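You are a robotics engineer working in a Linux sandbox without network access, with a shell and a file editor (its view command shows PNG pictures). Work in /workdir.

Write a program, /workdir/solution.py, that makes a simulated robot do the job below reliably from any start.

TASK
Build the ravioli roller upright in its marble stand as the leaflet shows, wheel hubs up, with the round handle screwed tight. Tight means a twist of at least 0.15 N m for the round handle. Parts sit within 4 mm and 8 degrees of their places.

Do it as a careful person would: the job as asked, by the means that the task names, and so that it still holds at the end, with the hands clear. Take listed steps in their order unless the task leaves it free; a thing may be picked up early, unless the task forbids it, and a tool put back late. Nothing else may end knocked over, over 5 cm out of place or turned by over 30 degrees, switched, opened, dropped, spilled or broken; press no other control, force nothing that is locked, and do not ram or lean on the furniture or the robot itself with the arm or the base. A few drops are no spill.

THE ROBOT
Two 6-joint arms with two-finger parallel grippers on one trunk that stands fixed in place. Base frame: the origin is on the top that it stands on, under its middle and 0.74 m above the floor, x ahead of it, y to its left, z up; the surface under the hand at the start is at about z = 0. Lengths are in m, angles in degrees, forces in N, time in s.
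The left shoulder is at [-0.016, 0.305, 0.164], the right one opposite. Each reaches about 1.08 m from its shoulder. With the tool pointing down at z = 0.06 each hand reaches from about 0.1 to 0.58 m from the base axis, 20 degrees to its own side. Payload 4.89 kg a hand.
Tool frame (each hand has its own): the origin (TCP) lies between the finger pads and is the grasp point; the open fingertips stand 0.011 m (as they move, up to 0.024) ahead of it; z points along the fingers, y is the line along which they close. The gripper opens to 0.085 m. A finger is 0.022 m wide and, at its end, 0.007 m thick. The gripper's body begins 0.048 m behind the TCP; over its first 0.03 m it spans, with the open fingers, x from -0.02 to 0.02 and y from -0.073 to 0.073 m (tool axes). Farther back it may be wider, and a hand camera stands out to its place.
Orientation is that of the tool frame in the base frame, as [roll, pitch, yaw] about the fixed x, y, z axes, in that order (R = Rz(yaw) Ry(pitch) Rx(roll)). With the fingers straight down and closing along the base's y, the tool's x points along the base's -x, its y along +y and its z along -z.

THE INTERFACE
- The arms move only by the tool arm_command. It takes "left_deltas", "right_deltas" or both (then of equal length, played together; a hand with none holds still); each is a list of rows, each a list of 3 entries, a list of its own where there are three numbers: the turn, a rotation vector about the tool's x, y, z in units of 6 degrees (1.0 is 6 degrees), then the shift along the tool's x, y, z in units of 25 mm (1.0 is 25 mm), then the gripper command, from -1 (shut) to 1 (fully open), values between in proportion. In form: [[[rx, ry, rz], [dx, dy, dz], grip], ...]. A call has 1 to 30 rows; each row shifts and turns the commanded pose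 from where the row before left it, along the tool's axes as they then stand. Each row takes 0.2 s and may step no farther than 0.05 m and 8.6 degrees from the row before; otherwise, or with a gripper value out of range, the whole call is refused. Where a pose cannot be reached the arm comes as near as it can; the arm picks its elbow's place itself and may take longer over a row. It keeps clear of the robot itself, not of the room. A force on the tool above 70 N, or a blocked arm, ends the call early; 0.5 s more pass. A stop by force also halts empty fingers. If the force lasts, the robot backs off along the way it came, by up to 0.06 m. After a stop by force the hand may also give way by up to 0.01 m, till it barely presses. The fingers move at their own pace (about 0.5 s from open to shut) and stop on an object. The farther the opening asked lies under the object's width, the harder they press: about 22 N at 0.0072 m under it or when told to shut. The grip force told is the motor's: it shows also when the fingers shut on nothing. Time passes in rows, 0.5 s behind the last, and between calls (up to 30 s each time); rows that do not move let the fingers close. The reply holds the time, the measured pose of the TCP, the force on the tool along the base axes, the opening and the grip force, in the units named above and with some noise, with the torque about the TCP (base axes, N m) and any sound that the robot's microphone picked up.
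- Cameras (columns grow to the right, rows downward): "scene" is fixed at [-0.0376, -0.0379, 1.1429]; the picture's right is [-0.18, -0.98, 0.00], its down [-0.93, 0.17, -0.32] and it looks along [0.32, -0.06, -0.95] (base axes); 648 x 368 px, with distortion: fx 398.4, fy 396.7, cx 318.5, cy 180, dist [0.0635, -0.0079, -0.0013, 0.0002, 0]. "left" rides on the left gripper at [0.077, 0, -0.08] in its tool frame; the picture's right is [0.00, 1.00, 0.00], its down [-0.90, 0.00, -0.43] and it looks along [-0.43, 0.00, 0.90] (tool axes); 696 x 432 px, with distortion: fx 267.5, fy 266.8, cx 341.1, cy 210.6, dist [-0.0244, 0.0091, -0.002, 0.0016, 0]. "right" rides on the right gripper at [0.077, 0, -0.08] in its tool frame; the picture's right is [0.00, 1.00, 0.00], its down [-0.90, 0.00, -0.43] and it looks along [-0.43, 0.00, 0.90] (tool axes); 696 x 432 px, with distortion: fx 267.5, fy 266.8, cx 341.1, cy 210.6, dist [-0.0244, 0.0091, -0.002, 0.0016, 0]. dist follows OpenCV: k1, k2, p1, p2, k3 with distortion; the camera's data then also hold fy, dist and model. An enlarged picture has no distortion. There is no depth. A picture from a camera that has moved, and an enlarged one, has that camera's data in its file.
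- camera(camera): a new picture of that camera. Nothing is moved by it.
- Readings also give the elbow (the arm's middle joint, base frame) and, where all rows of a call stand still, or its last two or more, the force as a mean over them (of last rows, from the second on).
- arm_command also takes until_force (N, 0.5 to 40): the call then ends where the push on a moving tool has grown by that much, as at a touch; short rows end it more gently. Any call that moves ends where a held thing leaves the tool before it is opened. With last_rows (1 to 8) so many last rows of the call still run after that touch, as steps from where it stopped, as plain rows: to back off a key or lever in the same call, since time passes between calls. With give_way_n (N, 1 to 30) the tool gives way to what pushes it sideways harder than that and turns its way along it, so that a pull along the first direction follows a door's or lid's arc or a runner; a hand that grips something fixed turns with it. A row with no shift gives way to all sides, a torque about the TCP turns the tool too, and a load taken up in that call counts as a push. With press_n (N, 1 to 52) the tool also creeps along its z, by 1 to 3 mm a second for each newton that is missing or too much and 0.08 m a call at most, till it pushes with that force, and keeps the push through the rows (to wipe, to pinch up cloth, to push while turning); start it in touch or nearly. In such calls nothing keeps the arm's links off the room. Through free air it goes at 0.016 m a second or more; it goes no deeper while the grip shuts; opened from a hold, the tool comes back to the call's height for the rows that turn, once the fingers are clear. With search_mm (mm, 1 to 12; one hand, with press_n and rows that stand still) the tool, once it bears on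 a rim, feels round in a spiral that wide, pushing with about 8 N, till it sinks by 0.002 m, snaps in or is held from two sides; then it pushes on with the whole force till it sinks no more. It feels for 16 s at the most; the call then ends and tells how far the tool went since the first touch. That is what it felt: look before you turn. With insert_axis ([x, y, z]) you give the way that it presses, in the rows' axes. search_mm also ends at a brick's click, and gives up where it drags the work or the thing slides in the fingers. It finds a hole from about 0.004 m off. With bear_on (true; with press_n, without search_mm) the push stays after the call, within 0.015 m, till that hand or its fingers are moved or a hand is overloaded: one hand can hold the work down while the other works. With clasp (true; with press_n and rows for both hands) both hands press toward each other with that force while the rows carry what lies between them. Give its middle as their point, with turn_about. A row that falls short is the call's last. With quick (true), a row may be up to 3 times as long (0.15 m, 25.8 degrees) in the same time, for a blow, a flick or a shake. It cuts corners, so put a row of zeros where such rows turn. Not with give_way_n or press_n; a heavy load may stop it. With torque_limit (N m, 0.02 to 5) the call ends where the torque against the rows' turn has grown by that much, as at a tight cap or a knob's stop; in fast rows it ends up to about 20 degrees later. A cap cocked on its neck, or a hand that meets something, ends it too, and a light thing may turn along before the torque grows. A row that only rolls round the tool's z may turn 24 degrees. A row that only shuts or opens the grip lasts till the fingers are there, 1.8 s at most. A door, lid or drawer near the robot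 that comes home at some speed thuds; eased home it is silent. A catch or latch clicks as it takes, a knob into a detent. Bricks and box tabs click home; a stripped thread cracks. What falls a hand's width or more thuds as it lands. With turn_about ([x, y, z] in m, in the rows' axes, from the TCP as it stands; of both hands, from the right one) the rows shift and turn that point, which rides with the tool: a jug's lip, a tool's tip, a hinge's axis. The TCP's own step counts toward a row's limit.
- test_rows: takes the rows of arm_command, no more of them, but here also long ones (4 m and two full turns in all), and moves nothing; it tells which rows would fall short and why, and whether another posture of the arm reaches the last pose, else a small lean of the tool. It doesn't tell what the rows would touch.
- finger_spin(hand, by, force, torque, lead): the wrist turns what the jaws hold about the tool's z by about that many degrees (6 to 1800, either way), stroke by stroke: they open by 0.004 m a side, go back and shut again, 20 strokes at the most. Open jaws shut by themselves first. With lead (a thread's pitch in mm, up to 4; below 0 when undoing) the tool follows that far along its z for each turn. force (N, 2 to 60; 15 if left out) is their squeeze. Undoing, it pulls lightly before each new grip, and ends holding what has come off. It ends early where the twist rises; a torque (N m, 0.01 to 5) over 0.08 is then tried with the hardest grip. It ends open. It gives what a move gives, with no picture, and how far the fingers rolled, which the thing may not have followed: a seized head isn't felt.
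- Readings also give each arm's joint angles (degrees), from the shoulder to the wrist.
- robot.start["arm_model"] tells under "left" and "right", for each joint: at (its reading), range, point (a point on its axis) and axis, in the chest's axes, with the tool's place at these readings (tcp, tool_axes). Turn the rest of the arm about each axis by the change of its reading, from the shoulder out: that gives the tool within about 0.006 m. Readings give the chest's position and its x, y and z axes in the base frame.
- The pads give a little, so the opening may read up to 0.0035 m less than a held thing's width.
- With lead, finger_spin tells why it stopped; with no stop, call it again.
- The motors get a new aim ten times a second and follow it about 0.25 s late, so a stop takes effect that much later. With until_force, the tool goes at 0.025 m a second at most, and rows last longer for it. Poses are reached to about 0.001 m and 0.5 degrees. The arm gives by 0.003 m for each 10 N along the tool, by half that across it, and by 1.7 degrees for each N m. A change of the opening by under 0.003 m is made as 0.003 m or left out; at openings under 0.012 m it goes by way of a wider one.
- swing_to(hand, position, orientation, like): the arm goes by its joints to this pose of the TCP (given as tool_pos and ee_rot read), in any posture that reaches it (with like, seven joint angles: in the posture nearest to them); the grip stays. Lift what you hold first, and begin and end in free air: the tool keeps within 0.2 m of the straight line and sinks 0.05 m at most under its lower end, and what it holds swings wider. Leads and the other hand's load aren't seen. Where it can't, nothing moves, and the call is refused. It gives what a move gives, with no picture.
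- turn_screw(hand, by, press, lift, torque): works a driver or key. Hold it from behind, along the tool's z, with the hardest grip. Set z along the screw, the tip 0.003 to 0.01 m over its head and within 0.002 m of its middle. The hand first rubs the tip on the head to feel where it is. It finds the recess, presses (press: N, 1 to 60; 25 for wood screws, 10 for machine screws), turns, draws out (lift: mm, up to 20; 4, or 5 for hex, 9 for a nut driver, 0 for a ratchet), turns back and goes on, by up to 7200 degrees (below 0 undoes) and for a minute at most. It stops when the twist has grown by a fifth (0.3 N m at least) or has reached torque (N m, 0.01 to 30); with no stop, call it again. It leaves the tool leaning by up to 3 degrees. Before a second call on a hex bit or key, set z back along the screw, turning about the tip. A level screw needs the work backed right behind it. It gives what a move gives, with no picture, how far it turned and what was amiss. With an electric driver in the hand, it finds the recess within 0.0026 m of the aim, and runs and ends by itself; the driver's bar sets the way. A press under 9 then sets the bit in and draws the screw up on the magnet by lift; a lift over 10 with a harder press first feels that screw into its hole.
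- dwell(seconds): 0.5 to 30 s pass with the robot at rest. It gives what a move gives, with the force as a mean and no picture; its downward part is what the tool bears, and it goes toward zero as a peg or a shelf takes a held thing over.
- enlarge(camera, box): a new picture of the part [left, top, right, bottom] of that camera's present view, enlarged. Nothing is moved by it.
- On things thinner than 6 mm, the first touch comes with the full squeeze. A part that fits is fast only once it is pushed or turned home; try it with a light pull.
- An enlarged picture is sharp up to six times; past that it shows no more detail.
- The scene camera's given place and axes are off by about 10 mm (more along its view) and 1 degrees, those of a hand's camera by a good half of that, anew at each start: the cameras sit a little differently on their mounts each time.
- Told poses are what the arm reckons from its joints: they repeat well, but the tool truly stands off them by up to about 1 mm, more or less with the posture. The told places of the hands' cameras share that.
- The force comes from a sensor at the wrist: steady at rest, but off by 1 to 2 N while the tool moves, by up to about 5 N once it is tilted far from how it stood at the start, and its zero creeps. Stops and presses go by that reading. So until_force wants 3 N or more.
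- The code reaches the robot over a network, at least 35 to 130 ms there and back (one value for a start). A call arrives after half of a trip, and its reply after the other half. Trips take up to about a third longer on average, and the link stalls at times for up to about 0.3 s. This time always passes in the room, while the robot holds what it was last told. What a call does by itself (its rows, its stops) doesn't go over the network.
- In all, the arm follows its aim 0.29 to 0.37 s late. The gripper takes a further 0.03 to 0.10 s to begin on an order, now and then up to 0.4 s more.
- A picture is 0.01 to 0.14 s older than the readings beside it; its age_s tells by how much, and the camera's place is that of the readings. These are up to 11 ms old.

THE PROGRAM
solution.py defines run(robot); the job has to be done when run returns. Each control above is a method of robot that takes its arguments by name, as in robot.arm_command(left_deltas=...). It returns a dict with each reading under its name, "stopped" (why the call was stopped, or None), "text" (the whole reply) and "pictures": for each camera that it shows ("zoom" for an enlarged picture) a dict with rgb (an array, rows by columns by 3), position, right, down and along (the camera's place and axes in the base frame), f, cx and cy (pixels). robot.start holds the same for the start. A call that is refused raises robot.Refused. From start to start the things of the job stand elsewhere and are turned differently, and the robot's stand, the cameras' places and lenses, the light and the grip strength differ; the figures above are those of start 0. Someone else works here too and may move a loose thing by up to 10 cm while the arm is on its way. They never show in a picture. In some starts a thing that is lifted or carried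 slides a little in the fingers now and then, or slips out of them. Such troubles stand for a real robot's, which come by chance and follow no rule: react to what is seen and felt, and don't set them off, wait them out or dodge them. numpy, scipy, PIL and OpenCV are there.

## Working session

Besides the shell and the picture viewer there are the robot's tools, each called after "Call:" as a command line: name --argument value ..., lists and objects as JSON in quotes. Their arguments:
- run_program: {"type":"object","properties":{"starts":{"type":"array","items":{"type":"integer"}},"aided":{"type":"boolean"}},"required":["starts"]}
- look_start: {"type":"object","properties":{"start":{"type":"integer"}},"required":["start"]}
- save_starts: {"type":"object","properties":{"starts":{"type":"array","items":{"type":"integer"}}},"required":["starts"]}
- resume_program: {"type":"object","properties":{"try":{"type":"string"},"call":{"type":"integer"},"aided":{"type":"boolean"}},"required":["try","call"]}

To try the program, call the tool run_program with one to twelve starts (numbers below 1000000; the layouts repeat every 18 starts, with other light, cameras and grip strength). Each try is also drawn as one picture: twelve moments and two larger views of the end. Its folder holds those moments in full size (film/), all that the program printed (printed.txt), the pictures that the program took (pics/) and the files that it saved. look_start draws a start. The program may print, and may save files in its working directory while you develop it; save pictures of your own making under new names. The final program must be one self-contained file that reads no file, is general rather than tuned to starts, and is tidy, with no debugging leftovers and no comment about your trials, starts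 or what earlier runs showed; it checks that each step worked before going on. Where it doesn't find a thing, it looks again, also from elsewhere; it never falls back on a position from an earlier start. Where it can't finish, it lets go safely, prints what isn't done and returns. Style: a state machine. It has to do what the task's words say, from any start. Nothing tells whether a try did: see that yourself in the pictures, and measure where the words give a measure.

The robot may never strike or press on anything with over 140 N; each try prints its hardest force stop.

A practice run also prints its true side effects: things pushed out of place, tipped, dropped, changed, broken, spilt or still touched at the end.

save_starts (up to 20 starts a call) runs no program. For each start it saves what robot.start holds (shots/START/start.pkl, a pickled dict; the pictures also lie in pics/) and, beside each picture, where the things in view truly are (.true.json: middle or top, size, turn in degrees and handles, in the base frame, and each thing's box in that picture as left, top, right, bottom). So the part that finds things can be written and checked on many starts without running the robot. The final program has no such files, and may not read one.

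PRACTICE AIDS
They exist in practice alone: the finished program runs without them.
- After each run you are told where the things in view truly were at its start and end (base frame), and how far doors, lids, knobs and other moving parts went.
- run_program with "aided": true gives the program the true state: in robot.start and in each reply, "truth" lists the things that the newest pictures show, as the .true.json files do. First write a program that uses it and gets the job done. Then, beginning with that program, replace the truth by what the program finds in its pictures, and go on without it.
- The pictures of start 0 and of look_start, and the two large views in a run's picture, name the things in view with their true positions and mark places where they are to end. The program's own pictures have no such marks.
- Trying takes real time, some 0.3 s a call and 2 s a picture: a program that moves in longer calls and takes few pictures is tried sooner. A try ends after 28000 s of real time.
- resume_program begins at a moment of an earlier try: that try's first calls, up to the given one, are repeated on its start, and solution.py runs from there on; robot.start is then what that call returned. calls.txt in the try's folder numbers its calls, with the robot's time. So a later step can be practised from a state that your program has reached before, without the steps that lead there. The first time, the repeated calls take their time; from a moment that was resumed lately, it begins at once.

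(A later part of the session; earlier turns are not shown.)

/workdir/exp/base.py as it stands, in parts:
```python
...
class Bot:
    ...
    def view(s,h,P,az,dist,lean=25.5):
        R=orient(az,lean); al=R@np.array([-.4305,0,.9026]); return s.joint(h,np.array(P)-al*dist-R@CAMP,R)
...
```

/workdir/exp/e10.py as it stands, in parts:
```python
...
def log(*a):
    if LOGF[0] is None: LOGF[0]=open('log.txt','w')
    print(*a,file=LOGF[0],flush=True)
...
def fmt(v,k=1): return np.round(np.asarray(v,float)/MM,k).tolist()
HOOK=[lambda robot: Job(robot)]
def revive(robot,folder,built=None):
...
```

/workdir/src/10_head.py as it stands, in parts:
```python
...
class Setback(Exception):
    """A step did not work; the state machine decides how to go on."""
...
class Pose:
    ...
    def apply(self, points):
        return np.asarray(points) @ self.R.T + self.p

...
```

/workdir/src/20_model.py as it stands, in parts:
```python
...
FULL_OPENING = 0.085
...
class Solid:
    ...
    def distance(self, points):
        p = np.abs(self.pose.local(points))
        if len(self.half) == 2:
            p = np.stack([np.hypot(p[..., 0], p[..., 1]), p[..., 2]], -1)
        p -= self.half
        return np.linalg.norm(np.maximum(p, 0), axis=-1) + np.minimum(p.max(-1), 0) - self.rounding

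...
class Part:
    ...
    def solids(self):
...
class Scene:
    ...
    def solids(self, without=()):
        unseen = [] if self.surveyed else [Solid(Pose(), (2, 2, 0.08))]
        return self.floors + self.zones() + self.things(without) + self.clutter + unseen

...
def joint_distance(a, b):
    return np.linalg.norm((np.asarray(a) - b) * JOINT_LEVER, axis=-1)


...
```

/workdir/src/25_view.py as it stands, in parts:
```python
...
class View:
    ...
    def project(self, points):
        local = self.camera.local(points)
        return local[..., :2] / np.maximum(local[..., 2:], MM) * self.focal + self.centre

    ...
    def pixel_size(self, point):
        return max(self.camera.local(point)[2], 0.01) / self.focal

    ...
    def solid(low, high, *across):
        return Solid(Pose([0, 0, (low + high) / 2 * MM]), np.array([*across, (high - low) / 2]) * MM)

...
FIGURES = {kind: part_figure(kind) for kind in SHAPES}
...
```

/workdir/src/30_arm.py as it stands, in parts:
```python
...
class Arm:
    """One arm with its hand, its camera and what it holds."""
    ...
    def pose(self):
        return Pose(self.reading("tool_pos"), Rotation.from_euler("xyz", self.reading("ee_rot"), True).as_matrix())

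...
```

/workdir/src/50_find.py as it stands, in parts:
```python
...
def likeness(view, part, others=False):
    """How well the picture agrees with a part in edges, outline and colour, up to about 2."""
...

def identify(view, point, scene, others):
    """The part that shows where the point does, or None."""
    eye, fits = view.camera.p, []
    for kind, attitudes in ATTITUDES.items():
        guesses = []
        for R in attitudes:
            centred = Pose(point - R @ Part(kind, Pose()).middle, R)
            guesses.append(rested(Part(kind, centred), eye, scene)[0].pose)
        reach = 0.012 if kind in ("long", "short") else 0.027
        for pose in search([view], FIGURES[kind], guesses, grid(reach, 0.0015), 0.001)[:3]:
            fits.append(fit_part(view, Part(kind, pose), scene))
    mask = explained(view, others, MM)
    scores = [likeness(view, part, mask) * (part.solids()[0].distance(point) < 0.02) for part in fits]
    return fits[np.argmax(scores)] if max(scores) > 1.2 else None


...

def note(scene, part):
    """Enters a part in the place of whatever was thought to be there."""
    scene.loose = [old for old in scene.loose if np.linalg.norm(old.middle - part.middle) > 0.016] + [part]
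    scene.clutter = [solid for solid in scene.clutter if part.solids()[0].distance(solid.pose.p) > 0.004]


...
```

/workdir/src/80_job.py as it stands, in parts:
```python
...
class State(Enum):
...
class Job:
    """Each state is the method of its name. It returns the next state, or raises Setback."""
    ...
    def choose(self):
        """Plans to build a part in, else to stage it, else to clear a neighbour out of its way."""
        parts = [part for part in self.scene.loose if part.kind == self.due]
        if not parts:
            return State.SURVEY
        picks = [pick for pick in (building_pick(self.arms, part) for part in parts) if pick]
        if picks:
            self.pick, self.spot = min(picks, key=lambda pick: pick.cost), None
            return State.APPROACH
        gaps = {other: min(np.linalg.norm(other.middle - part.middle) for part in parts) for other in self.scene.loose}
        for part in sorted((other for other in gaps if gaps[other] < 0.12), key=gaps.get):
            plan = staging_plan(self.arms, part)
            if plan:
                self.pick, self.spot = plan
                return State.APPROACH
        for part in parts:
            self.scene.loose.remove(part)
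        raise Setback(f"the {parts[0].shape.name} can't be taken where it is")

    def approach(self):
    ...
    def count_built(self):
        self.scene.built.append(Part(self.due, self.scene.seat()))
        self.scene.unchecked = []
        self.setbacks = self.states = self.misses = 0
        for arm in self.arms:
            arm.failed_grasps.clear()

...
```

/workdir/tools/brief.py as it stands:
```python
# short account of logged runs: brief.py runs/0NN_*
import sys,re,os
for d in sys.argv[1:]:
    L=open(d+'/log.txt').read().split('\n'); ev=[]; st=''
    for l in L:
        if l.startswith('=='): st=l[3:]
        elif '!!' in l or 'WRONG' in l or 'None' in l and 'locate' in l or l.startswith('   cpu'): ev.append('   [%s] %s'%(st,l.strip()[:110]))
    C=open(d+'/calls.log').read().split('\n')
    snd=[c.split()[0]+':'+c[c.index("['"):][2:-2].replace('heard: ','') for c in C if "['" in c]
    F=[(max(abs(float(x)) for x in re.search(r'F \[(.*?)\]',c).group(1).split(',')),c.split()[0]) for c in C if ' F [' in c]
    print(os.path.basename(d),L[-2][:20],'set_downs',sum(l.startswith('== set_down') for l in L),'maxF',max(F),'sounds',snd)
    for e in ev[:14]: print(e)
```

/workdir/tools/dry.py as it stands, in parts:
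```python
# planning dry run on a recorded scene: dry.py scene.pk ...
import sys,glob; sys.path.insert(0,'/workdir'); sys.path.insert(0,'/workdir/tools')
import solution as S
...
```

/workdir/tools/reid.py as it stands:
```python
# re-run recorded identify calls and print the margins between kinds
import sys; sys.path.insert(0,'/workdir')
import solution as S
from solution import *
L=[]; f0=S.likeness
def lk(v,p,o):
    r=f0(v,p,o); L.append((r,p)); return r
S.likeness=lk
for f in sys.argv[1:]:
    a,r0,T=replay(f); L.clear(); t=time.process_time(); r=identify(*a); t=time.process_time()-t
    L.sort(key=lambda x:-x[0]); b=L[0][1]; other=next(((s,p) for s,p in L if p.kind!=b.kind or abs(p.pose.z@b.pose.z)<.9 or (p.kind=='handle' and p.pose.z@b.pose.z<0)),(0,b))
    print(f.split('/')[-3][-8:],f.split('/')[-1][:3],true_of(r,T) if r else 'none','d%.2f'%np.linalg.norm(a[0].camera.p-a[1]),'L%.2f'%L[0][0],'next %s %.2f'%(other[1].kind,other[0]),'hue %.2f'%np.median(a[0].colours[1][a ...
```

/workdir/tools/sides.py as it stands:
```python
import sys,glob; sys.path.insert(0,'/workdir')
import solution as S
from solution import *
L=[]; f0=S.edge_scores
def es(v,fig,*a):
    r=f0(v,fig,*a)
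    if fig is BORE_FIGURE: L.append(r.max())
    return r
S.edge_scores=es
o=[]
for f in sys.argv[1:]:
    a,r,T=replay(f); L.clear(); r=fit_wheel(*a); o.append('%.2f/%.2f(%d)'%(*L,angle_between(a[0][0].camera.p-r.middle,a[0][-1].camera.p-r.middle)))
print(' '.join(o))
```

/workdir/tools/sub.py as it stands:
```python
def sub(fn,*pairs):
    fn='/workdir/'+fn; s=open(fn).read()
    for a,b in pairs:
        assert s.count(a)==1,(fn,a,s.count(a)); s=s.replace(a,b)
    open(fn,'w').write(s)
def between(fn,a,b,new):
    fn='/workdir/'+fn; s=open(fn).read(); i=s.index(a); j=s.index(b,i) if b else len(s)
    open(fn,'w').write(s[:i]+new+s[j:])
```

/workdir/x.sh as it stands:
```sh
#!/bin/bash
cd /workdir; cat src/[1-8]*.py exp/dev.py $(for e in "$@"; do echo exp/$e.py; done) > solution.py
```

```bash
cd /workdir && sed -n '/t=609/,/tighten/p' runs/024_start16/log.txt | cut -c1-140 | grep -v "^== recover"; echo; sed -n '/approach t=390/,+12p;/choose t=64/,/grasp/p' runs/024_start17/log.txt | cut -c1-140
```

```text
== thread t=609 rec=56 built=9
   !! Setback the right arm did not get where it was sent (stopped in row 2 (right hand): the held thing left the tool; the commanded pose i
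== survey t=612 rec=56 built=9
    [338.0, -232.0, 25.0] handle err [0.9, -1.5, -0.0] tilt 90/90
    [460.0, 99.0, 19.0] wheel err [-0.7, -0.4, -0.5] tilt 0/0
    clutter [[459.0, -201.0, 12.0], [360.0, -253.0, 12.0], [449.0, -202.0, 12.0]]
== choose t=617 rec=58 built=9
    right wheel [460.0, 99.0, 19.0] lean 53 cost 0.8 spot None
== approach t=617 rec=58 built=9
    right wheel err [-0.3, -0.6, -0.5] tilt 0/0 [461.0, 98.0, 19.0] lean 53 cost 0.8 spot None
== grasp t=628 rec=60 built=9
    feel z 40.5 left [0.5, -0.2, 0.3] F [-0.0, 1.0, -1.0] open 32.4 
== thread t=643 rec=60 built=9
    held moved [0.4, 0.0, 0.7] turn [-0.2, 0.5, -0.1] wheel err [-0.2, 0.1, -0.2] tilt 0/0
    locate_tip [0.4, 0.2, 0.0]
    feel z 292.5 left [0.3, -0.5, 9.2] F [-1.0, 1.0, -2.0] open 18.7 stopped in row 4 (right hand):
   !! Setback the fluted wheel did not go in
== thread t=656 rec=62 built=9
    held moved [0.5, -0.3, 1.1] turn [0.4, -0.4, 0.3] wheel err [-0.6, -0.0, 0.1] tilt 1/2
    locate_tip [0.5, 0.3, 0.0]
    feel z 283.0 left [0.3, -0.4, -0.5] F [-1.0, 1.0, -2.0] open 18.7 
    feel z 276.1 left [0.7, -0.7, 12.6] F [-0.0, 1.0, -3.0] open 18.7 stopped in row 3 (right hand):
    held moved [-0.3, -0.0, 0.4] turn [0.2, 0.3, 0.1] wheel err [-0.5, 0.2, -0.5] tilt 1/2
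    feel z 268.5 left [-0.3, -0.6, 4.6] F [-0.0, 1.0, -0.0] open 18.7 stopped in row 2 (right hand):
== choose t=674 rec=65 built=10
    left handle [338.0, -232.0, 25.0] lean 50 cost 3.3 spot [334.0, -140.0, 12.0]
== approach t=674 rec=65 built=10
    left handle err [-0.4, -1.4, 0.0] tilt 90/90 [337.0, -232.0, 25.0] lean 50 cost 3.1 spot [334.0, -140.0, 12.0]
== grasp t=686 rec=67 built=10
    feel z 42.5 left [-0.1, -0.2, 0.3] F [1.0, 0.0, 1.0] open 37.9 
   !! Setback the fingers did not close on the round handle
== choose t=703 rec=67 built=10
    right handle [337.0, -232.0, 25.0] lean -45 cost 3.4 spot [334.0, -140.0, 12.0]
== approach t=703 rec=67 built=10
   !! Setback the round handle is not where it was
== choose t=717 rec=69 built=10
    right handle [219.0, -208.0, 25.0] lean 50 cost 1.4 spot [334.0, -140.0, 12.0]
== approach t=717 rec=69 built=10
    right handle err [-0.5, -0.1, -0.0] tilt 90/90 [219.0, -208.0, 25.0] lean 50 cost 1.4 spot [334.0, -140.0, 12.0]
== grasp t=724 rec=70 built=10
    feel z 40.7 left [0.4, 0.2, -0.5] F [-0.0, -2.0, 0.0] open 37.9 
== set_down t=738 rec=70 built=10
    held moved [-0.1, -0.1, 0.8] turn [0.1, 0.0, 0.1] handle err [-0.0, -0.0, -0.4] tilt 0/0
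    feel z 65.6 left [-0.2, -0.3, 3.4] F [-1.0, -1.0, -0.0] open 25.9 stopped in row 8 (right hand):
== choose t=752 rec=71 built=10
    right handle [334.0, -140.0, 47.0] lean 0 cost 0.5 spot None
== approach t=752 rec=71 built=10
    right handle err [-0.2, 0.2, -0.0] tilt 0/0 [334.0, -140.0, 47.0] lean 0 cost 0.5 spot None
== grasp t=757 rec=73 built=10
    feel z 75.6 left [-0.5, -1.4, -0.0] F [1.0, -0.0, 1.0] open 37.7 
== thread t=772 rec=73 built=10
    held moved [-0.4, -0.0, -0.2] turn [0.2, 0.3, 0.0] handle err [0.3, -0.2, -0.5] tilt 0/0
    locate_tip [0.9, 0.5, 0.0]
    feel z 322.6 left [-0.1, -0.7, 4.2] F [0.0, 0.0, 1.0] open 25.9 stopped in row 5 (right hand):
== tighten t=785 rec=75 built=10

== approach t=390 rec=43 built=4
   !! Setback the short spacer is not where it was
== recover t=397 rec=44 built=4
== choose t=400 rec=44 built=4
    left short [77.0, -113.0, 8.0] lean 53 cost 0.9 spot None
== approach t=400 rec=44 built=4
    left short err [-0.2, 0.0, -0.0] tilt 0/0 [77.0, -113.0, 8.0] lean 53 cost 0.9 spot None
== grasp t=411 rec=45 built=4
    feel z 25.1 left [0.2, 0.4, -0.7] F [2.0, 2.0, -2.0] open 36.9 
== thread t=424 rec=45 built=4
    held moved [0.6, 0.0, -0.6] turn [-0.4, -0.1, -0.3] short err [-0.1, 0.1, -1.2] tilt 1/1
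    locate_tip [1.2, 1.1, 0.0]
    feel z 279.5 left [-0.1, 0.2, -0.5] F [0.0, 0.0, -0.0] open 25.1 
== choose t=649 rec=66 built=10
    right handle [288.0, -304.0, 25.0] lean 50 cost 0.8 spot [315.0, 149.0, 12.0]
== approach t=649 rec=66 built=10
   !! Setback the round handle is not where it was
== recover t=660 rec=69 built=10
== choose t=665 rec=69 built=10
    right handle [287.0, -304.0, 25.0] lean 60 cost 1.5 spot [315.0, 149.0, 12.0]
== approach t=665 rec=69 built=10
   !! Setback the round handle is not where it was
== recover t=669 rec=72 built=10
== choose t=674 rec=72 built=10
    right handle [287.0, -303.0, 25.0] lean -45 cost 1.6 spot [315.0, 149.0, 12.0]
== approach t=674 rec=72 built=10
    right handle err [-0.6, -0.4, -0.0] tilt 90/90 [287.0, -303.0, 25.0] lean -45 cost 0.4 spot [315.0, 149.0, 12.0]
== grasp t=682 rec=73 built=10
```

```bash
cd /workdir && R=runs/024_start17/rec; python tools/ov.py 4 0.5 $R/044_identify.pkl $R/067_identify.pkl $R/068_identify.pkl $R/069_identify.pkl $R/070_identify.pkl $R/073_identify.pkl runs/024_start16/rec/067_identify.pkl runs/024_start16/rec/068_identify.pkl; python tools/reid.py $R/044_identify.pkl $R/067_identify.pkl $R/068_identify.pkl $R/069_identify.pkl; awk '$1>686 && $1<704' runs/024_start16/calls.log | cut -c1-200
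```

```text
_start17 044 none d0.16 L0.00 next handle 0.00 hue nan 2.4s
_start17 067 handle err [-0.6, -0.6, -0.0] tilt 90/90 d0.16 L1.77 next handle 1.18 hue 0.44 2.0s
_start17 068 none d0.12 L0.55 next long 0.47 hue 0.60 2.1s
_start17 069 handle err [-0.6, -0.6, -0.0] tilt 90/90 d0.17 L1.77 next handle 1.44 hue 0.45 2.4s
689.5 left arm_command 1 p [359.6, -211.4, 102.6] F [1.2, 0.6, 0.6] T [-0.04, 0.09, -0.06] open 37.9 grip 0.1  
690.9 left arm_command 3 p [359.6, -210.9, 71.9] F [0.9, 0.1, 0.7] T [0.03, 0.05, -0.05] open 37.9 grip 0.0  
691.8 left arm_command 1 p [359.7, -210.6, 72.0] F [0.8, 0.2, 1.0] T [0.06, 0.02, -0.05] open 37.9 grip 0.1  
692.8 left arm_command 1 p [359.7, -210.7, 72.0] F [0.7, 0.4, 0.6] T [0.02, 0.05, -0.02] open 37.9 grip 0.0  
695.1 left arm_command 8 p [359.4, -211.1, 42.5] F [1.3, 0.4, 0.6] T [-0.03, 0.09, -0.05] open 37.9 grip 0.2  
696.1 left arm_command 1 p [359.4, -211.1, 42.5] F [0.9, 0.3, 0.7] T [-0.01, 0.03, -0.02] open 37.9 grip 0.0  
697.0 left arm_command 1 p [359.5, -210.8, 41.5] F [0.8, 0.1, 0.6] T [0.0, 0.04, -0.03] open 37.9 grip 0.0  
698.0 left arm_command 1 p [359.7, -210.7, 42.6] F [1.0, 0.1, 0.6] T [0.03, 0.07, -0.04] open 37.9 grip 0.0  
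699.1 left arm_command 1 p [359.7, -210.8, 42.6] F [0.9, 0.1, 1.0] T [0.05, 0.03, -0.04] open 0.0 grip 23.6  
700.2 left arm_command 1 p [359.7, -210.8, 42.6] F [1.3, 0.2, 0.8] T [0.04, 0.07, -0.05] open 37.9 grip 0.0  
701.6 left arm_command 3 p [359.5, -210.9, 101.8] F [0.7, 0.3, 0.4] T [-0.01, 0.04, -0.02] open 37.9 grip 0.1  
702.6 left arm_command 1 p [359.6, -211.0, 101.8] F [0.6, 0.2, 0.5] T [-0.01, 0.01, -0.02] open 37.9 grip 0.0  
numpy/_core/fromnumeric.py:3860: RuntimeWarning: Mean of empty slice.
  return _methods._mean(a, axis=axis, dtype=dtype,
numpy/_core/_methods.py:144: RuntimeWarning: invalid value encountered in divide
  ret = ret.dtype.type(ret / rcount)
```

View /workdir/v/a.png

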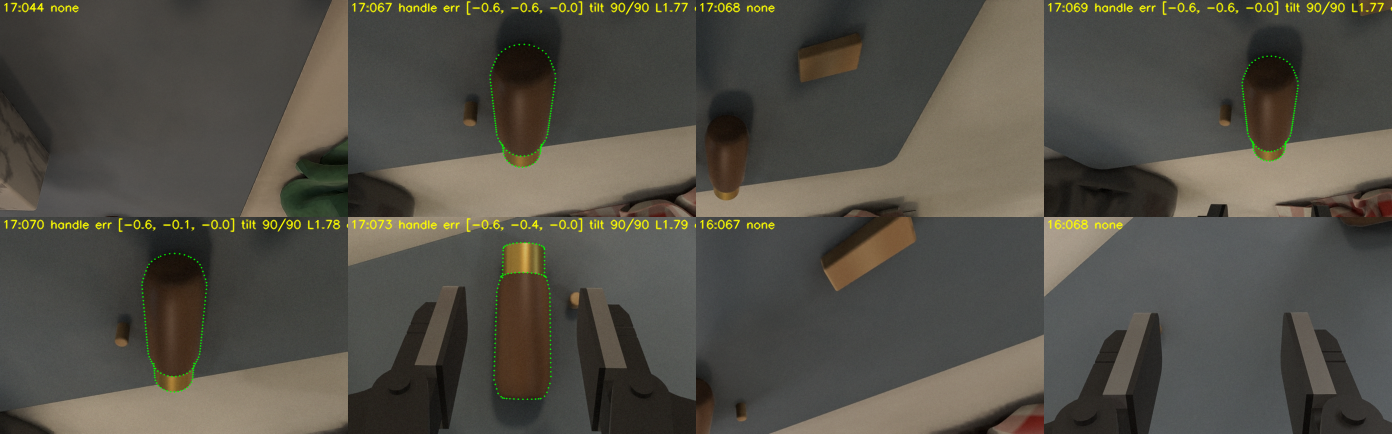

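```bash
cd /workdir && python - <<'E'
import sys; sys.path.insert(0,'/workdir/tools')
from sub import *
sub('src/50_find.py',('''def identify(view''','''def shows_at(view, part, point):
    outline = cv2.convexHull(view.project(part.pose.apply(FIGURES[part.kind].bulk)).astype(np.float32))
    return cv2.pointPolygonTest(outline, view.project(point).tolist(), True) * view.pixel_size(point) > -0.002


def identify(view'''),
('likeness(view, part, mask) * (part.solids()[0].distance(point) < 0.02) for part in fits','likeness(view, part, mask) if shows_at(view, part, point) else 0 for part in fits'))
E
cat > exp/drop.py <<'E'
def hook(robot):
    job=Job(robot); rng=np.random.default_rng(int(abs(sum(robot.start['pictures']['left']['rgb'][0,:50,0].astype(int)))))
    rows0=Arm.rows; run0=Arm.run_path; plan={}
    def run_path(self,goal,solids):
        plan['on']=self.held is not None and job.setbacks<2 and joint_distance(goal,self.joints)>15 and rng.random()<(.6 if self.held.kind=='wheel' else .4)
        try: run0(self,goal,solids)
        finally: plan['on']=False
    def rows(self,poses):
        r=rows0(self,poses)
        if plan.get('on') and self.held and len(r)>3:
            k=rng.integers(0,len(r)); plan['on']=False
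            for x in r[k:]: x[2]=1.0
            self.asked_opening=FULL_OPENING; plan['dropped']=True
            log('    !! DROP',self.held.kind,fmt(poses[min(k,len(poses)-1)].p,0))
        return r
    follow0=Arm.follow
    def follow(self,poses):
        follow0(self,poses)
        if plan.pop('dropped',0): raise Setback('test drop')
    Arm.rows,Arm.run_path,Arm.follow=rows,run_path,follow
    import builtins; globals()['print']=lambda *a,**k: None if not k and str(a[0]).startswith('Setback') else builtins.print(*a,**k)
    return job
HOOK[0]=hook
E
sed -i "s/elif '!!' in l or 'WRONG' in l or/elif '!!' in l and 'test drop' not in l or/; s/ or l.startswith('   cpu')//; s/ev\[:14\]/ev[:30]/; s/l.strip()\[:110\]/l.strip().replace('arm did not get where it was sent','').replace('!! ','')[:90]/" tools/brief.py; ./x.sh e10 drop
```

```text
(no output)
```

Call:
run_program --starts '[1,3,8,9]' --aided true

```text
start 1: the program ran to its end; ended at 1014 s after 639 calls; force stops 0; side effects: none; picture: runs/025_start1/film.png
truly, at the start (base frame, m): marble stand middle [0.295, 0.05, 0.032], turned -90.0 degrees; axle middle [0.45, -0.07, 0.023], turned 83.0 degrees; fluted wheel middle [0.201, 0.192, 0.017], turned -75.0 degrees; long spacer middle [0.222, -0.082, 0.027], turned -16.0 degrees; fluted wheel middle [0.235, 0.307, 0.019], turned 32.0 degrees; short spacer middle [0.187, -0.031, 0.008], turned 179.0 degrees; fluted wheel middle [0.331, 0.218, 0.019], turned -56.0 degrees; short spacer middle [0.514, -0.098, 0.012], turned -90.0 degrees; fluted wheel middle [0.33, 0.304, 0.019], turned -39.0 degrees; long spacer middle [0.29, -0.177, 0.027], turned 151.0 degrees; fluted wheel middle [0.437, 0.239, 0.019], turned -70.0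 degrees; round handle middle [0.36, -0.205, 0.047], turned -90.0 degrees; ravioli roller leaflet middle [0.63, 0.3, 0.133], turned -90.0 degrees; green t-shirt middle [0.633, -0.091, 0.032], its own corners (two of the hem, then the upper outer ends) [[0.554, -0.095, 0.001], [0.626, -0.087, 0.001], [0.682, -0.189, 0.001], [0.578, -0.014, 0.001]], the middle of its top edge [0.717, -0.113, 0.005], 21% lying open; red tea towel middle [0.46, -0.473, 0.02], its own corners [[0.569, -0.397, 0.001], [0.516, -0.496, 0.001], [0.513, -0.508, 0.013], [0.373, -0.435, 0.006]], 22% lying open
truly, at the end (base frame, m): marble stand middle [0.295, 0.05, 0.032], turned -90.0 degrees; axle middle [0.295, 0.05, 0.144], turned 90.0 degrees; fluted wheel middle [0.295, 0.05, 0.174], turned -37.0 degrees; long spacer middle [0.295, 0.05, 0.225], turned -15.0 degrees; fluted wheel middle [0.294, 0.05, 0.145], turned 72.0 degrees; short spacer middle [0.295, 0.05, 0.189], turned -109.0 degrees; fluted wheel middle [0.295, 0.05, 0.203], turned -40.0 degrees; short spacer middle [0.295, 0.05, 0.16], turned -134.0 degrees; fluted wheel middle [0.295, 0.05, 0.102], turned -19.0 degrees; long spacer middle [0.295, 0.05, 0.124], turned 84.0 degrees; fluted wheel middle [0.295, 0.05, 0.246], turned 90.0 degrees; round handle middle [0.295, 0.05, 0.289], turned -50.0 degrees
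The roller is built and tight.

start 3: the program ran to its end; ended at 1082 s after 792 calls; force stops 0; side effects: rr wheel2 was dropped, not set down; rr wheel3 was dropped, not set down; rr wheel0 was dropped, not set down; rr wheel4 was dropped, not set down; picture: runs/025_start3/film.png
truly, at the start (base frame, m): marble stand middle [0.245, 0.0, 0.032], turned -90.0 degrees; axle middle [0.4, -0.12, 0.023], turned 83.0 degrees; fluted wheel middle [0.126, -0.084, 0.007], turned 98.0 degrees; long spacer middle [0.12, 0.073, 0.015], turned -177.0 degrees; fluted wheel middle [0.152, 0.215, 0.018], turned -19.0 degrees; short spacer middle [0.178, -0.167, 0.02], turned -32.0 degrees; fluted wheel middle [0.304, 0.152, 0.019], turned -146.0 degrees; short spacer middle [0.446, 0.079, 0.02], turned -59.0 degrees; fluted wheel middle [0.28, 0.254, 0.019], turned -39.0 degrees; long spacer middle [0.375, 0.103, 0.027], turned -162.0 degrees; fluted wheel middle [0.406, 0.197, 0.019], turned -75.0 degrees; round handle middle [0.225, -0.225, 0.025], turned 87.0 degrees; ravioli roller leaflet middle [0.58, 0.25, 0.133], turned -90.0 degrees; green t-shirt middle [0.583, -0.141, 0.032], its own corners (two of the hem, then the upper outer ends) [[0.504, -0.145, 0.001], [0.576, -0.137, 0.001], [0.632, -0.239, 0.001], [0.528, -0.064, 0.001]], the middle of its top edge [0.667, -0.163, 0.005], 21% lying open; ravioli roller board middle [0.305, 0.0, 0.012], turned -90.0 degrees
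truly, at the end (base frame, m): marble stand middle [0.245, 0.0, 0.032], turned -90.0 degrees; axle middle [0.245, 0.0, 0.144], turned 90.0 degrees; fluted wheel middle [0.245, 0.0, 0.174], turned 105.0 degrees; long spacer middle [0.245, -0.001, 0.124], turned 174.0 degrees; fluted wheel middle [0.246, -0.001, 0.203], turned -20.0 degrees; fluted wheel middle [0.245, 0.0, 0.145], turned -121.0 degrees; short spacer middle [0.245, 0.0, 0.189], turned -170.0 degrees; fluted wheel middle [0.245, 0.0, 0.103], turned -12.0 degrees; long spacer middle [0.246, 0.0, 0.225], turned 72.0 degrees; fluted wheel middle [0.278, 0.165, 0.019], turned 125.0 degrees; round handle middle [0.225, -0.225, 0.025], turned 87.0 degrees
Not done: still to be fitted are fluted wheel, round handle.

start 8: the program ran to its end; ended at 1417 s after 907 calls; force stops 0; side effects: rr wheel2 was dropped, not set down; rr wheel3 was dropped, not set down; rr wheel4 was dropped, not set down; rr handle was dropped, not set down; picture: runs/025_start8/film.png
truly, at the start (base frame, m): marble stand middle [0.295, 0.05, 0.032], turned -90.0 degrees; axle middle [0.45, -0.07, 0.023], turned 84.0 degrees; fluted wheel middle [0.126, 0.0, 0.007], turned -169.0 degrees; long spacer middle [0.168, -0.134, 0.015], turned 9.0 degrees; fluted wheel middle [0.223, 0.269, 0.019], turned -73.0 degrees; short spacer middle [0.211, -0.081, 0.02], turned -37.0 degrees; fluted wheel middle [0.311, 0.179, 0.019], turned 65.0 degrees; short spacer middle [0.287, -0.094, 0.02], turned -173.0 degrees; fluted wheel middle [0.419, 0.305, 0.019], turned -132.0 degrees; long spacer middle [0.499, -0.109, 0.027], turned 103.0 degrees; fluted wheel middle [0.462, 0.207, 0.019], turned -67.0 degrees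; round handle middle [0.404, -0.199, 0.025], turned -124.0 degrees; ravioli roller leaflet middle [0.625, 0.272, 0.133], turned -88.0 degrees; green t-shirt middle [0.633, -0.091, 0.032], its own corners (two of the hem, then the upper outer ends) [[0.554, -0.095, 0.001], [0.626, -0.087, 0.001], [0.682, -0.189, 0.001], [0.578, -0.014, 0.001]], the middle of its top edge [0.717, -0.113, 0.005], 21% lying open; ravioli roller board middle [0.355, 0.05, 0.012], turned -90.0 degrees; red tea towel middle [0.46, -0.473, 0.02], its own corners [[0.569, -0.397, 0.001], [0.516, -0.496, 0.001], [0.513, -0.508, 0.013], [0.373, -0.435, 0.006]], 22% lying open
truly, at the end (base frame, m): marble stand middle [0.295, 0.05, 0.032], turned -90.0 degrees; axle middle [0.295, 0.05, 0.144], turned 180.0 degrees; fluted wheel middle [0.296, 0.049, 0.145], turned -140.0 degrees; long spacer middle [0.295, 0.05, 0.225], turned 138.0 degrees; fluted wheel middle [0.295, 0.049, 0.102], turned -7.0 degrees; short spacer middle [0.295, 0.05, 0.189], turned -43.0 degrees; fluted wheel middle [0.295, 0.05, 0.203], turned 74.0 degrees; short spacer middle [0.296, 0.05, 0.16], turned -176.0 degrees; fluted wheel middle [0.295, 0.05, 0.174], turned -168.0 degrees; long spacer middle [0.296, 0.049, 0.124], turned 98.0 degrees; fluted wheel middle [0.295, 0.05, 0.246], turned -18.0 degrees; round handle middle [0.295, 0.05, 0.29], turned 29.0 degrees
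The roller is built and tight.

start 9: the program ran to its end; ended at 1172 s after 781 calls; force stops 0; side effects: none; picture: runs/025_start9/film.png
truly, at the start (base frame, m): marble stand middle [0.295, -0.1, 0.032], turned -90.0 degrees; axle middle [0.45, -0.22, 0.023], turned 83.0 degrees; fluted wheel middle [0.128, -0.126, 0.007], turned 104.0 degrees; long spacer middle [0.176, -0.267, 0.012], turned -92.0 degrees; fluted wheel middle [0.237, 0.114, 0.019], turned -81.0 degrees; short spacer middle [0.263, -0.216, 0.02], turned -162.0 degrees; fluted wheel middle [0.331, 0.068, 0.019], turned -56.0 degrees; short spacer middle [0.393, -0.113, 0.02], turned -154.0 degrees; fluted wheel middle [0.33, 0.154, 0.019], turned -39.0 degrees; long spacer middle [0.394, -0.247, 0.027], turned 34.0 degrees; fluted wheel middle [0.47, -0.002, 0.019], turned 65.0 degrees; round handle middle [0.36, -0.355, 0.047], turned -90.0 degrees; ravioli roller leaflet middle [0.63, 0.15, 0.133], turned -90.0 degrees; red tea towel middle [0.46, -0.623, 0.02], its own corners [[0.569, -0.547, 0.001], [0.517, -0.646, 0.001], [0.513, -0.658, 0.013], [0.374, -0.585, 0.006]], 22% lying open; green t-shirt middle [0.633, -0.24, 0.032], its own corners (two of the hem, then the upper outer ends) [[0.554, -0.245, 0.001], [0.626, -0.236, 0.001], [0.682, -0.339, 0.001], [0.578, -0.164, 0.001]], the middle of its top edge [0.717, -0.263, 0.005], 21% lying open; ravioli roller board middle [0.355, -0.1, 0.012], turned -90.0 degrees
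truly, at the end (base frame, m): marble stand middle [0.295, -0.1, 0.032], turned -90.0 degrees; axle middle [0.295, -0.1, 0.144], turned 180.0 degrees; fluted wheel middle [0.295, -0.099, 0.246], turned 130.0 degrees; long spacer middle [0.295, -0.099, 0.225], turned 12.0 degrees; fluted wheel middle [0.294, -0.1, 0.102], turned -13.0 degrees; short spacer middle [0.295, -0.1, 0.189], turned -154.0 degrees; fluted wheel middle [0.294, -0.099, 0.174], turned -15.0 degrees; short spacer middle [0.295, -0.099, 0.16], turned -134.0 degrees; fluted wheel middle [0.295, -0.1, 0.145], turned -11.0 degrees; long spacer middle [0.294, -0.099, 0.124], turned 56.0 degrees; fluted wheel middle [0.295, -0.099, 0.203], turned 25.0 degrees; round handle middle [0.295, -0.1, 0.289], turned -51.0 degrees
The roller is built and tight.
```

```bash
cd /workdir; python tools/brief.py runs/025_* | cut -c1-130
```

```text
025_start1 end t=1014 set_downs 1 maxF (4.7, '181.4') sounds ['447.0:thud', '573.8:thud', '671.6:thud']
   [plant_axle t=142 rec=16 built=0] DROP axle [380.0, 20.0, 130.0]
   [thread t=268 rec=26 built=2] DROP long [299.0, -163.0, 129.0]
   [thread t=443 rec=42 built=5] DROP wheel [287.0, 86.0, 300.0]
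   [thread t=488 rec=47 built=5] DROP wheel [208.0, 190.0, 131.0]
   [thread t=571 rec=53 built=6] DROP short [185.0, -10.0, 243.0]
   [thread t=669 rec=62 built=7] DROP wheel [350.0, 240.0, 266.0]
025_start3 end t=1082 set_downs 0 maxF (3.1, '840.6') sounds ['220.0:thud', '302.9:thud', '341.8:thud', '421.5:thud', '533.7:thud'
   [plant_axle t=139 rec=16 built=0] DROP axle [281.0, -13.0, 138.0]
   [thread t=218 rec=23 built=1] DROP wheel [309.0, 249.0, 210.0]
   [thread t=299 rec=30 built=2] DROP long [369.0, 82.0, 179.0]
   [thread t=338 rec=33 built=2] DROP long [317.0, 50.0, 235.0]
   [thread t=419 rec=41 built=3] DROP wheel [328.0, 142.0, 210.0]
   [thread t=503 rec=48 built=4] DROP short [207.0, -163.0, 155.0]
   [thread t=531 rec=51 built=4] DROP short [205.0, -164.0, 240.0]
   [thread t=610 rec=59 built=5] DROP wheel [284.0, 58.0, 270.0]
   [thread t=657 rec=65 built=5] DROP wheel [131.0, -96.0, 240.0]
   [thread t=740 rec=72 built=6] DROP short [442.0, 97.0, 265.0]
   [grasp t=804 rec=79 built=7] Setback the fingers did not close on the fluted wheel
   [approach t=820 rec=79 built=7] Setback the fluted wheel is not where it was
   [choose t=912 rec=88 built=9] Setback the fluted wheel can't be taken where it is
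   [choose t=924 rec=92 built=9] Setback the fluted wheel can't be taken where it is
   [choose t=930 rec=94 built=9] Setback the fluted wheel can't be taken where it is
   [choose t=942 rec=97 built=9] Setback the fluted wheel can't be taken where it is
   [choose t=952 rec=99 built=9] Setback the fluted wheel can't be taken where it is
   [choose t=972 rec=103 built=9] Setback the fluted wheel can't be taken where it is
   [choose t=978 rec=106 built=9] Setback the fluted wheel can't be taken where it is
   [choose t=992 rec=109 built=9] Setback the fluted wheel can't be taken where it is
   [choose t=1001 rec=111 built=9] Setback the fluted wheel can't be taken where it is
   [choose t=1020 rec=115 built=9] Setback the fluted wheel can't be taken where it is
   [choose t=1026 rec=118 built=9] Setback the fluted wheel can't be taken where it is
   [choose t=1039 rec=121 built=9] Setback the fluted wheel can't be taken where it is
   [choose t=1049 rec=123 built=9] Setback the fluted wheel can't be taken where it is
   [choose t=1068 rec=128 built=9] Setback the fluted wheel can't be taken where it is
   [choose t=1075 rec=130 built=9] Setback the fluted wheel can't be taken where it is
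025_start8 end t=1417 set_downs 2 maxF (4.3, '530.5') sounds ['252.7:thud', '376.8:thud', '414.1:thud', '537.4:thud', '578.9:thud'
   [plant_axle t=142 rec=16 built=0] DROP axle [333.0, 30.0, 131.0]
   [plant_axle t=174 rec=19 built=0] DROP axle [313.0, 4.0, 190.0]
   [thread t=250 rec=25 built=1] DROP wheel [330.0, 183.0, 293.0]
   [thread t=292 rec=29 built=1] DROP wheel [351.0, 178.0, 210.0]
   [thread t=373 rec=36 built=2] DROP long [206.0, -110.0, 195.0]
   [thread t=412 rec=39 built=2] DROP long [494.0, -123.0, 212.0]
   [thread t=535 rec=52 built=3] DROP wheel [364.0, 179.0, 238.0]
   [thread t=576 rec=56 built=3] DROP wheel [442.0, 320.0, 210.0]
   [thread t=665 rec=63 built=4] DROP short [306.0, -94.0, 155.0]
   [thread t=741 rec=70 built=5] DROP wheel [379.0, 183.0, 238.0]
   [thread t=871 rec=81 built=7] DROP wheel [389.0, 186.0, 127.0]
   [thread t=913 rec=85 built=7] DROP wheel [397.0, 187.0, 238.0]
   [thread t=1047 rec=95 built=9] DROP wheel [465.0, 190.0, 155.0]
   [thread t=1088 rec=99 built=9] DROP wheel [463.0, 192.0, 240.0]
   [set_down t=1170 rec=107 built=10] DROP handle [398.0, -189.0, 98.0]
   [thread t=1237 rec=114 built=10] DROP handle [334.0, -110.0, 240.0]
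025_start9 end t=1172 set_downs 0 maxF (2.8, '603.1') sounds ['333.3:thud', '565.4:thud', '647.9:thud', '712.1:thud']
   [plant_axle t=136 rec=17 built=0] DROP axle [337.0, -113.0, 136.0]
   [plant_axle t=170 rec=20 built=0] DROP axle [281.0, -94.0, 144.0]
   [thread t=332 rec=43 built=1] DROP wheel [249.0, 100.0, 184.0]
   [thread t=370 rec=47 built=1] DROP wheel [251.0, 99.0, 128.0]
   [thread t=454 rec=55 built=2] DROP long [410.0, -251.0, 129.0]
   [thread t=525 rec=62 built=3] DROP wheel [345.0, 148.0, 128.0]
   [thread t=564 rec=66 built=3] DROP wheel [345.0, 147.0, 212.0]
   [thread t=645 rec=74 built=4] DROP short [291.0, -223.0, 237.0]
   [thread t=710 rec=79 built=5] DROP wheel [343.0, 64.0, 240.0]
   [thread t=794 rec=87 built=6] DROP short [302.0, -224.0, 125.0]
   [approach t=797 rec=87 built=6] Setback the short spacer is not where it was
   [thread t=914 rec=97 built=8] DROP long [192.0, -269.0, 114.0]
```

```bash
cd /workdir && sed -n '/choose t=79/,/choose t=930/p' runs/025_start3/log.txt | grep -v "held moved\|locate_tip\|feel z\|== recover" | cut -c1-140 | tail -32; R=runs/025_start3/rec; ls $R | sed -n '/^078/,/^094/p' | tr '\n' ' '; python tools/ov.py 4 0.5 $R/079_identify.pkl $R/08[0-1]_identify.pkl $R/089_identify.pkl $R/09[0-2]_identify.pkl
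```

```text
    left wheel err [0.2, 0.3, 0.7] tilt 26/26 [152.0, 215.0, 19.0] lean 53 cost 0.8 spot None
== grasp t=804 rec=79 built=7
   !! Setback the fingers did not close on the fluted wheel
== choose t=820 rec=79 built=7
    right wheel [152.0, 215.0, 19.0] lean 53 cost 0.8 spot None
== approach t=820 rec=79 built=7
   !! Setback the fluted wheel is not where it was
== choose t=837 rec=81 built=7
    right wheel [107.0, 147.0, 7.0] lean 53 cost 0.6 spot None
== approach t=837 rec=81 built=7
    right wheel err [0.4, -0.2, 0.5] tilt 0/0 [106.0, 147.0, 7.0] lean 53 cost 0.6 spot None
== grasp t=844 rec=83 built=7
== thread t=855 rec=83 built=7
== choose t=872 rec=85 built=8
    right long [337.0, 65.0, 25.0] lean 53 cost 1.1 spot None
== approach t=872 rec=85 built=8
    right long err [1.3, -0.5, 0.5] tilt 90/90 [338.0, 64.0, 24.0] lean 53 cost 1.1 spot None
== grasp t=879 rec=86 built=8
== thread t=893 rec=86 built=8
== choose t=912 rec=88 built=9
   !! Setback the fluted wheel can't be taken where it is
== survey t=913 rec=88 built=9
    [226.0, -224.0, 25.0] handle err [0.8, 1.4, -0.0] tilt 90/90
    [278.0, 166.0, 26.0] wheel err [-0.2, 0.5, 6.7] tilt 9/180
    clutter [[310.0, -251.0, 12.0], [277.0, 167.0, 12.0], [400.0, -201.0, 12.0]]
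== choose t=924 rec=92 built=9
   !! Setback the fluted wheel can't be taken where it is
== survey t=928 rec=92 built=9
    [226.0, -224.0, 25.0] handle err [0.8, 1.4, -0.0] tilt 90/90
    [277.0, 165.0, 26.0] wheel err [-0.6, 0.4, 6.7] tilt 9/180
    clutter [[310.0, -251.0, 12.0], [277.0, 167.0, 12.0], [400.0, -201.0, 12.0]]
== choose t=930 rec=94 built=9
078_identify.pkl 079_fit_wheel.pkl 079_scene.pk 080_identify.pkl 081_identify.pkl 081_scene.pk 082_identify.pkl 083_fit_wheel.pkl 084_fit_held.pkl 085_locate_tip.pkl 085_scene.pk 086_identify.pkl 087_fit_held.pkl 088_locate_tip.pkl 089_identify.pkl 090_identify.pkl 091_identify.pkl 092_identify.pkl 093_identify.pkl 094_identify.pkl Traceback (most recent call last):
  File "/workdir/tools/ov.py", line 8, in <module>
    a,r,T=replay(f); name=f.split('/')[-1][4:-4]; tag=f.split('/')[-3].split('start')[1]+':'+f.split('/')[-1][:3]+' '
          ~~~~~~^^^
  File "/workdir/solution.py", line 1963, in replay
    d=pickle.load(open(fn,'rb')); return unplain(d['args']),unplain(d['result']),d['truth']
                  ~~~~^^^^^^^^^
FileNotFoundError: [Errno 2] No such file or directory: 'runs/025_start3/rec/079_identify.pkl'
```

View /workdir/v/a.png

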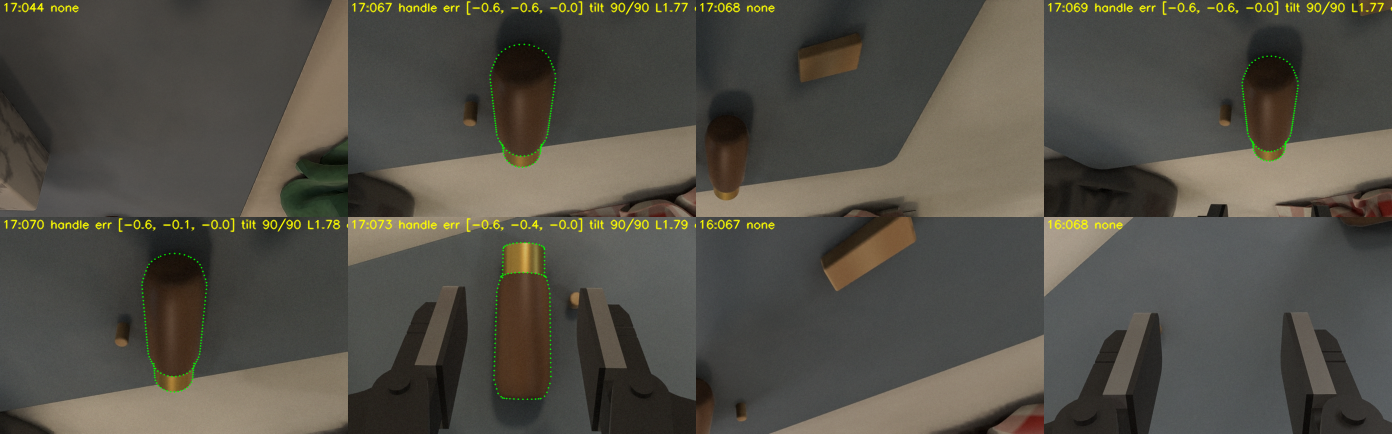

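```bash
cd /workdir && python - <<'E'
import sys; sys.path.insert(0,'/workdir/tools')
from sub import *
sub('src/50_find.py',('''    scene.clutter = [solid for solid in scene.clutter if part.solids()[0].distance(solid.pose.p) > 0.004]
''','''    forget_clutter(scene, part, 0.002)
'''),
('''def note(scene, part):''','''def forget_clutter(scene, part, within):
    body = part.solids()[0]
    scene.clutter = [solid for solid in scene.clutter if body.distance([*solid.pose.p[:2], body.pose.p[2]]) > within]


def note(scene, part):'''))
sub('src/80_job.py',('''            self.scene.loose.remove(part)
        raise''','''            self.scene.loose.remove(part)
            forget_clutter(self.scene, part, 0.06)
        raise'''))
E
grep -n " 91[0-3]\.[0-9] s" runs/025_start3/calls.txt
cat > exp/e11.py <<'E'
def hook(robot):
    job=revive(robot,'025_start3'); sc=job.scene; sc.loose=[]; sc.unchecked=[]
    while len(sc.built)<9: job.count_built()
    job.raise_hands=lambda: State.SURVEY
    return job
HOOK[0]=hook
E
./x.sh e10 e11
```

```text
655:655 910.4 s arm_command
656:656 912.1 s arm_command
657:657 913.4 s arm_command
```

Call:
resume_program --try "025_start3" --call 657 --aided true

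```text
start 3: the program ran to its end; ended at 1198 s after 139 calls; force stops 0; side effects: rr wheel3 was dropped, not set down; rr wheel0 was dropped, not set down; rr wheel2 was dropped, not set down; rr wheel4 was dropped, not set down; picture: runs/026_start3/film.png
truly, at the start (base frame, m): marble stand middle [0.245, 0.0, 0.032], turned -90.0 degrees; axle middle [0.4, -0.12, 0.023], turned 83.0 degrees; fluted wheel middle [0.126, -0.084, 0.007], turned 98.0 degrees; long spacer middle [0.12, 0.073, 0.015], turned -177.0 degrees; fluted wheel middle [0.152, 0.215, 0.018], turned -19.0 degrees; short spacer middle [0.178, -0.167, 0.02], turned -32.0 degrees; fluted wheel middle [0.304, 0.152, 0.019], turned -146.0 degrees; short spacer middle [0.446, 0.079, 0.02], turned -59.0 degrees; fluted wheel middle [0.28, 0.254, 0.019], turned -39.0 degrees; long spacer middle [0.375, 0.103, 0.027], turned -162.0 degrees; fluted wheel middle [0.406, 0.197, 0.019], turned -75.0 degrees; round handle middle [0.225, -0.225, 0.025], turned 87.0 degrees; ravioli roller leaflet middle [0.58, 0.25, 0.133], turned -90.0 degrees; green t-shirt middle [0.583, -0.141, 0.032], its own corners (two of the hem, then the upper outer ends) [[0.504, -0.145, 0.001], [0.576, -0.137, 0.001], [0.632, -0.239, 0.001], [0.528, -0.064, 0.001]], the middle of its top edge [0.667, -0.163, 0.005], 21% lying open; ravioli roller board middle [0.305, 0.0, 0.012], turned -90.0 degrees
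truly, at the end (base frame, m): marble stand middle [0.245, 0.0, 0.032], turned -90.0 degrees; axle middle [0.245, 0.0, 0.144], turned 91.0 degrees; fluted wheel middle [0.245, 0.0, 0.174], turned 107.0 degrees; long spacer middle [0.245, -0.001, 0.124], turned 175.0 degrees; fluted wheel middle [0.246, 0.0, 0.203], turned -18.0 degrees; fluted wheel middle [0.245, 0.0, 0.145], turned -120.0 degrees; short spacer middle [0.245, 0.0, 0.189], turned -168.0 degrees; fluted wheel middle [0.245, 0.0, 0.102], turned -11.0 degrees; long spacer middle [0.246, 0.0, 0.225], turned 74.0 degrees; fluted wheel middle [0.246, 0.0, 0.246], turned 23.0 degrees; round handle middle [0.245, 0.0, 0.289], turned -53.0 degrees
The roller is built and tight.
```

```bash
cd /workdir && grep -v "== recover" runs/026_start3/log.txt | cut -c1-140 | head -40; python tools/sides.py runs/026_*/rec/*fit_wheel.pkl
```

```text
== raise_hands t=913 rec=0 built=9
== survey t=913 rec=0 built=9
    [279.0, 166.0, 24.0] wheel err [0.5, 1.3, 4.9] tilt 9/180
    [226.0, -223.0, 25.0] handle err [1.1, 2.1, -0.0] tilt 90/90
    clutter [[310.0, -251.0, 12.0], [399.0, -197.0, 12.0]]
== choose t=922 rec=3 built=9
    left wheel [279.0, 166.0, 24.0] lean 53 cost 0.9 spot None
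== approach t=922 rec=3 built=9
== choose t=935 rec=5 built=9
    left wheel [278.0, 166.0, 19.0] lean 60 cost 0.4 spot [322.0, 204.0, 38.0]
== approach t=935 rec=5 built=9
    left wheel err [0.5, 0.5, 0.3] tilt 178/180 [278.0, 165.0, 19.0] lean 60 cost 0.4 spot [322.0, 204.0, 38.0]
== grasp t=942 rec=7 built=9
    feel z 35.3 left [0.3, 0.2, -0.5] F [0.0, -1.0, 0.0] open 68.3 
== set_down t=956 rec=7 built=9
    held moved [-0.8, 0.1, 2.0] turn [-0.2, -0.1, -0.1] wheel err [-0.5, -1.2, 0.4] tilt 66/65
    feel z 44.4 left [-0.1, 0.7, 3.2] F [-1.0, -2.0, -3.0] open 55.4 stopped in row 8 (left hand): 
== choose t=970 rec=8 built=9
    left wheel [325.0, 220.0, 18.0] lean 53 cost 0.4 spot None
== approach t=970 rec=8 built=9
    left wheel err [0.5, 0.4, -0.5] tilt 0/0 [327.0, 213.0, 19.0] lean 53 cost 0.4 spot None
== grasp t=979 rec=10 built=9
    feel z 40.3 left [0.2, -0.8, 0.1] F [0.0, -1.0, 1.0] open 32.4 
== thread t=993 rec=10 built=9
    held moved [-0.4, -0.1, -0.0] turn [-0.2, 0.7, -0.0] wheel err [-0.0, -0.1, -0.6] tilt 1/0
    locate_tip [0.3, -0.7, 0.0]
    feel z 283.4 left [-0.2, -0.0, -0.2] F [0.0, -2.0, 0.0] open 18.3 
    feel z 267.9 left [0.1, 0.6, 4.3] F [1.0, -2.0, 2.0] open 18.3 stopped in row 3 (left hand): 
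== choose t=1010 rec=12 built=10
    left handle [226.0, -223.0, 25.0] lean 50 cost 1.0 spot [325.0, 160.0, 12.0]
== approach t=1010 rec=12 built=10
    left handle err [-0.7, 0.5, -0.0] tilt 90/90 [224.0, -225.0, 25.0] lean 50 cost 1.0 spot [325.0, 160.0, 12.0]
== grasp t=1018 rec=13 built=10
    feel z 41.1 left [0.0, -0.7, -0.1] F [0.0, -2.0, 1.0] open 37.8 
== set_down t=1031 rec=13 built=10
    held moved [-0.3, -0.1, 0.0] turn [-0.0, -0.5, 0.0] handle err [-0.5, 0.1, -0.9] tilt 0/0
    feel z 64.9 left [0.1, -0.1, 3.2] F [1.0, -1.0, 2.0] open 26.1 stopped in row 9 (left hand): 
== choose t=1047 rec=14 built=10
    left handle [325.0, 160.0, 47.0] lean 0 cost 0.5 spot None
== approach t=1047 rec=14 built=10
0.17/0.90(17) 0.10/0.90(17) 0.90/0.26(18)
```

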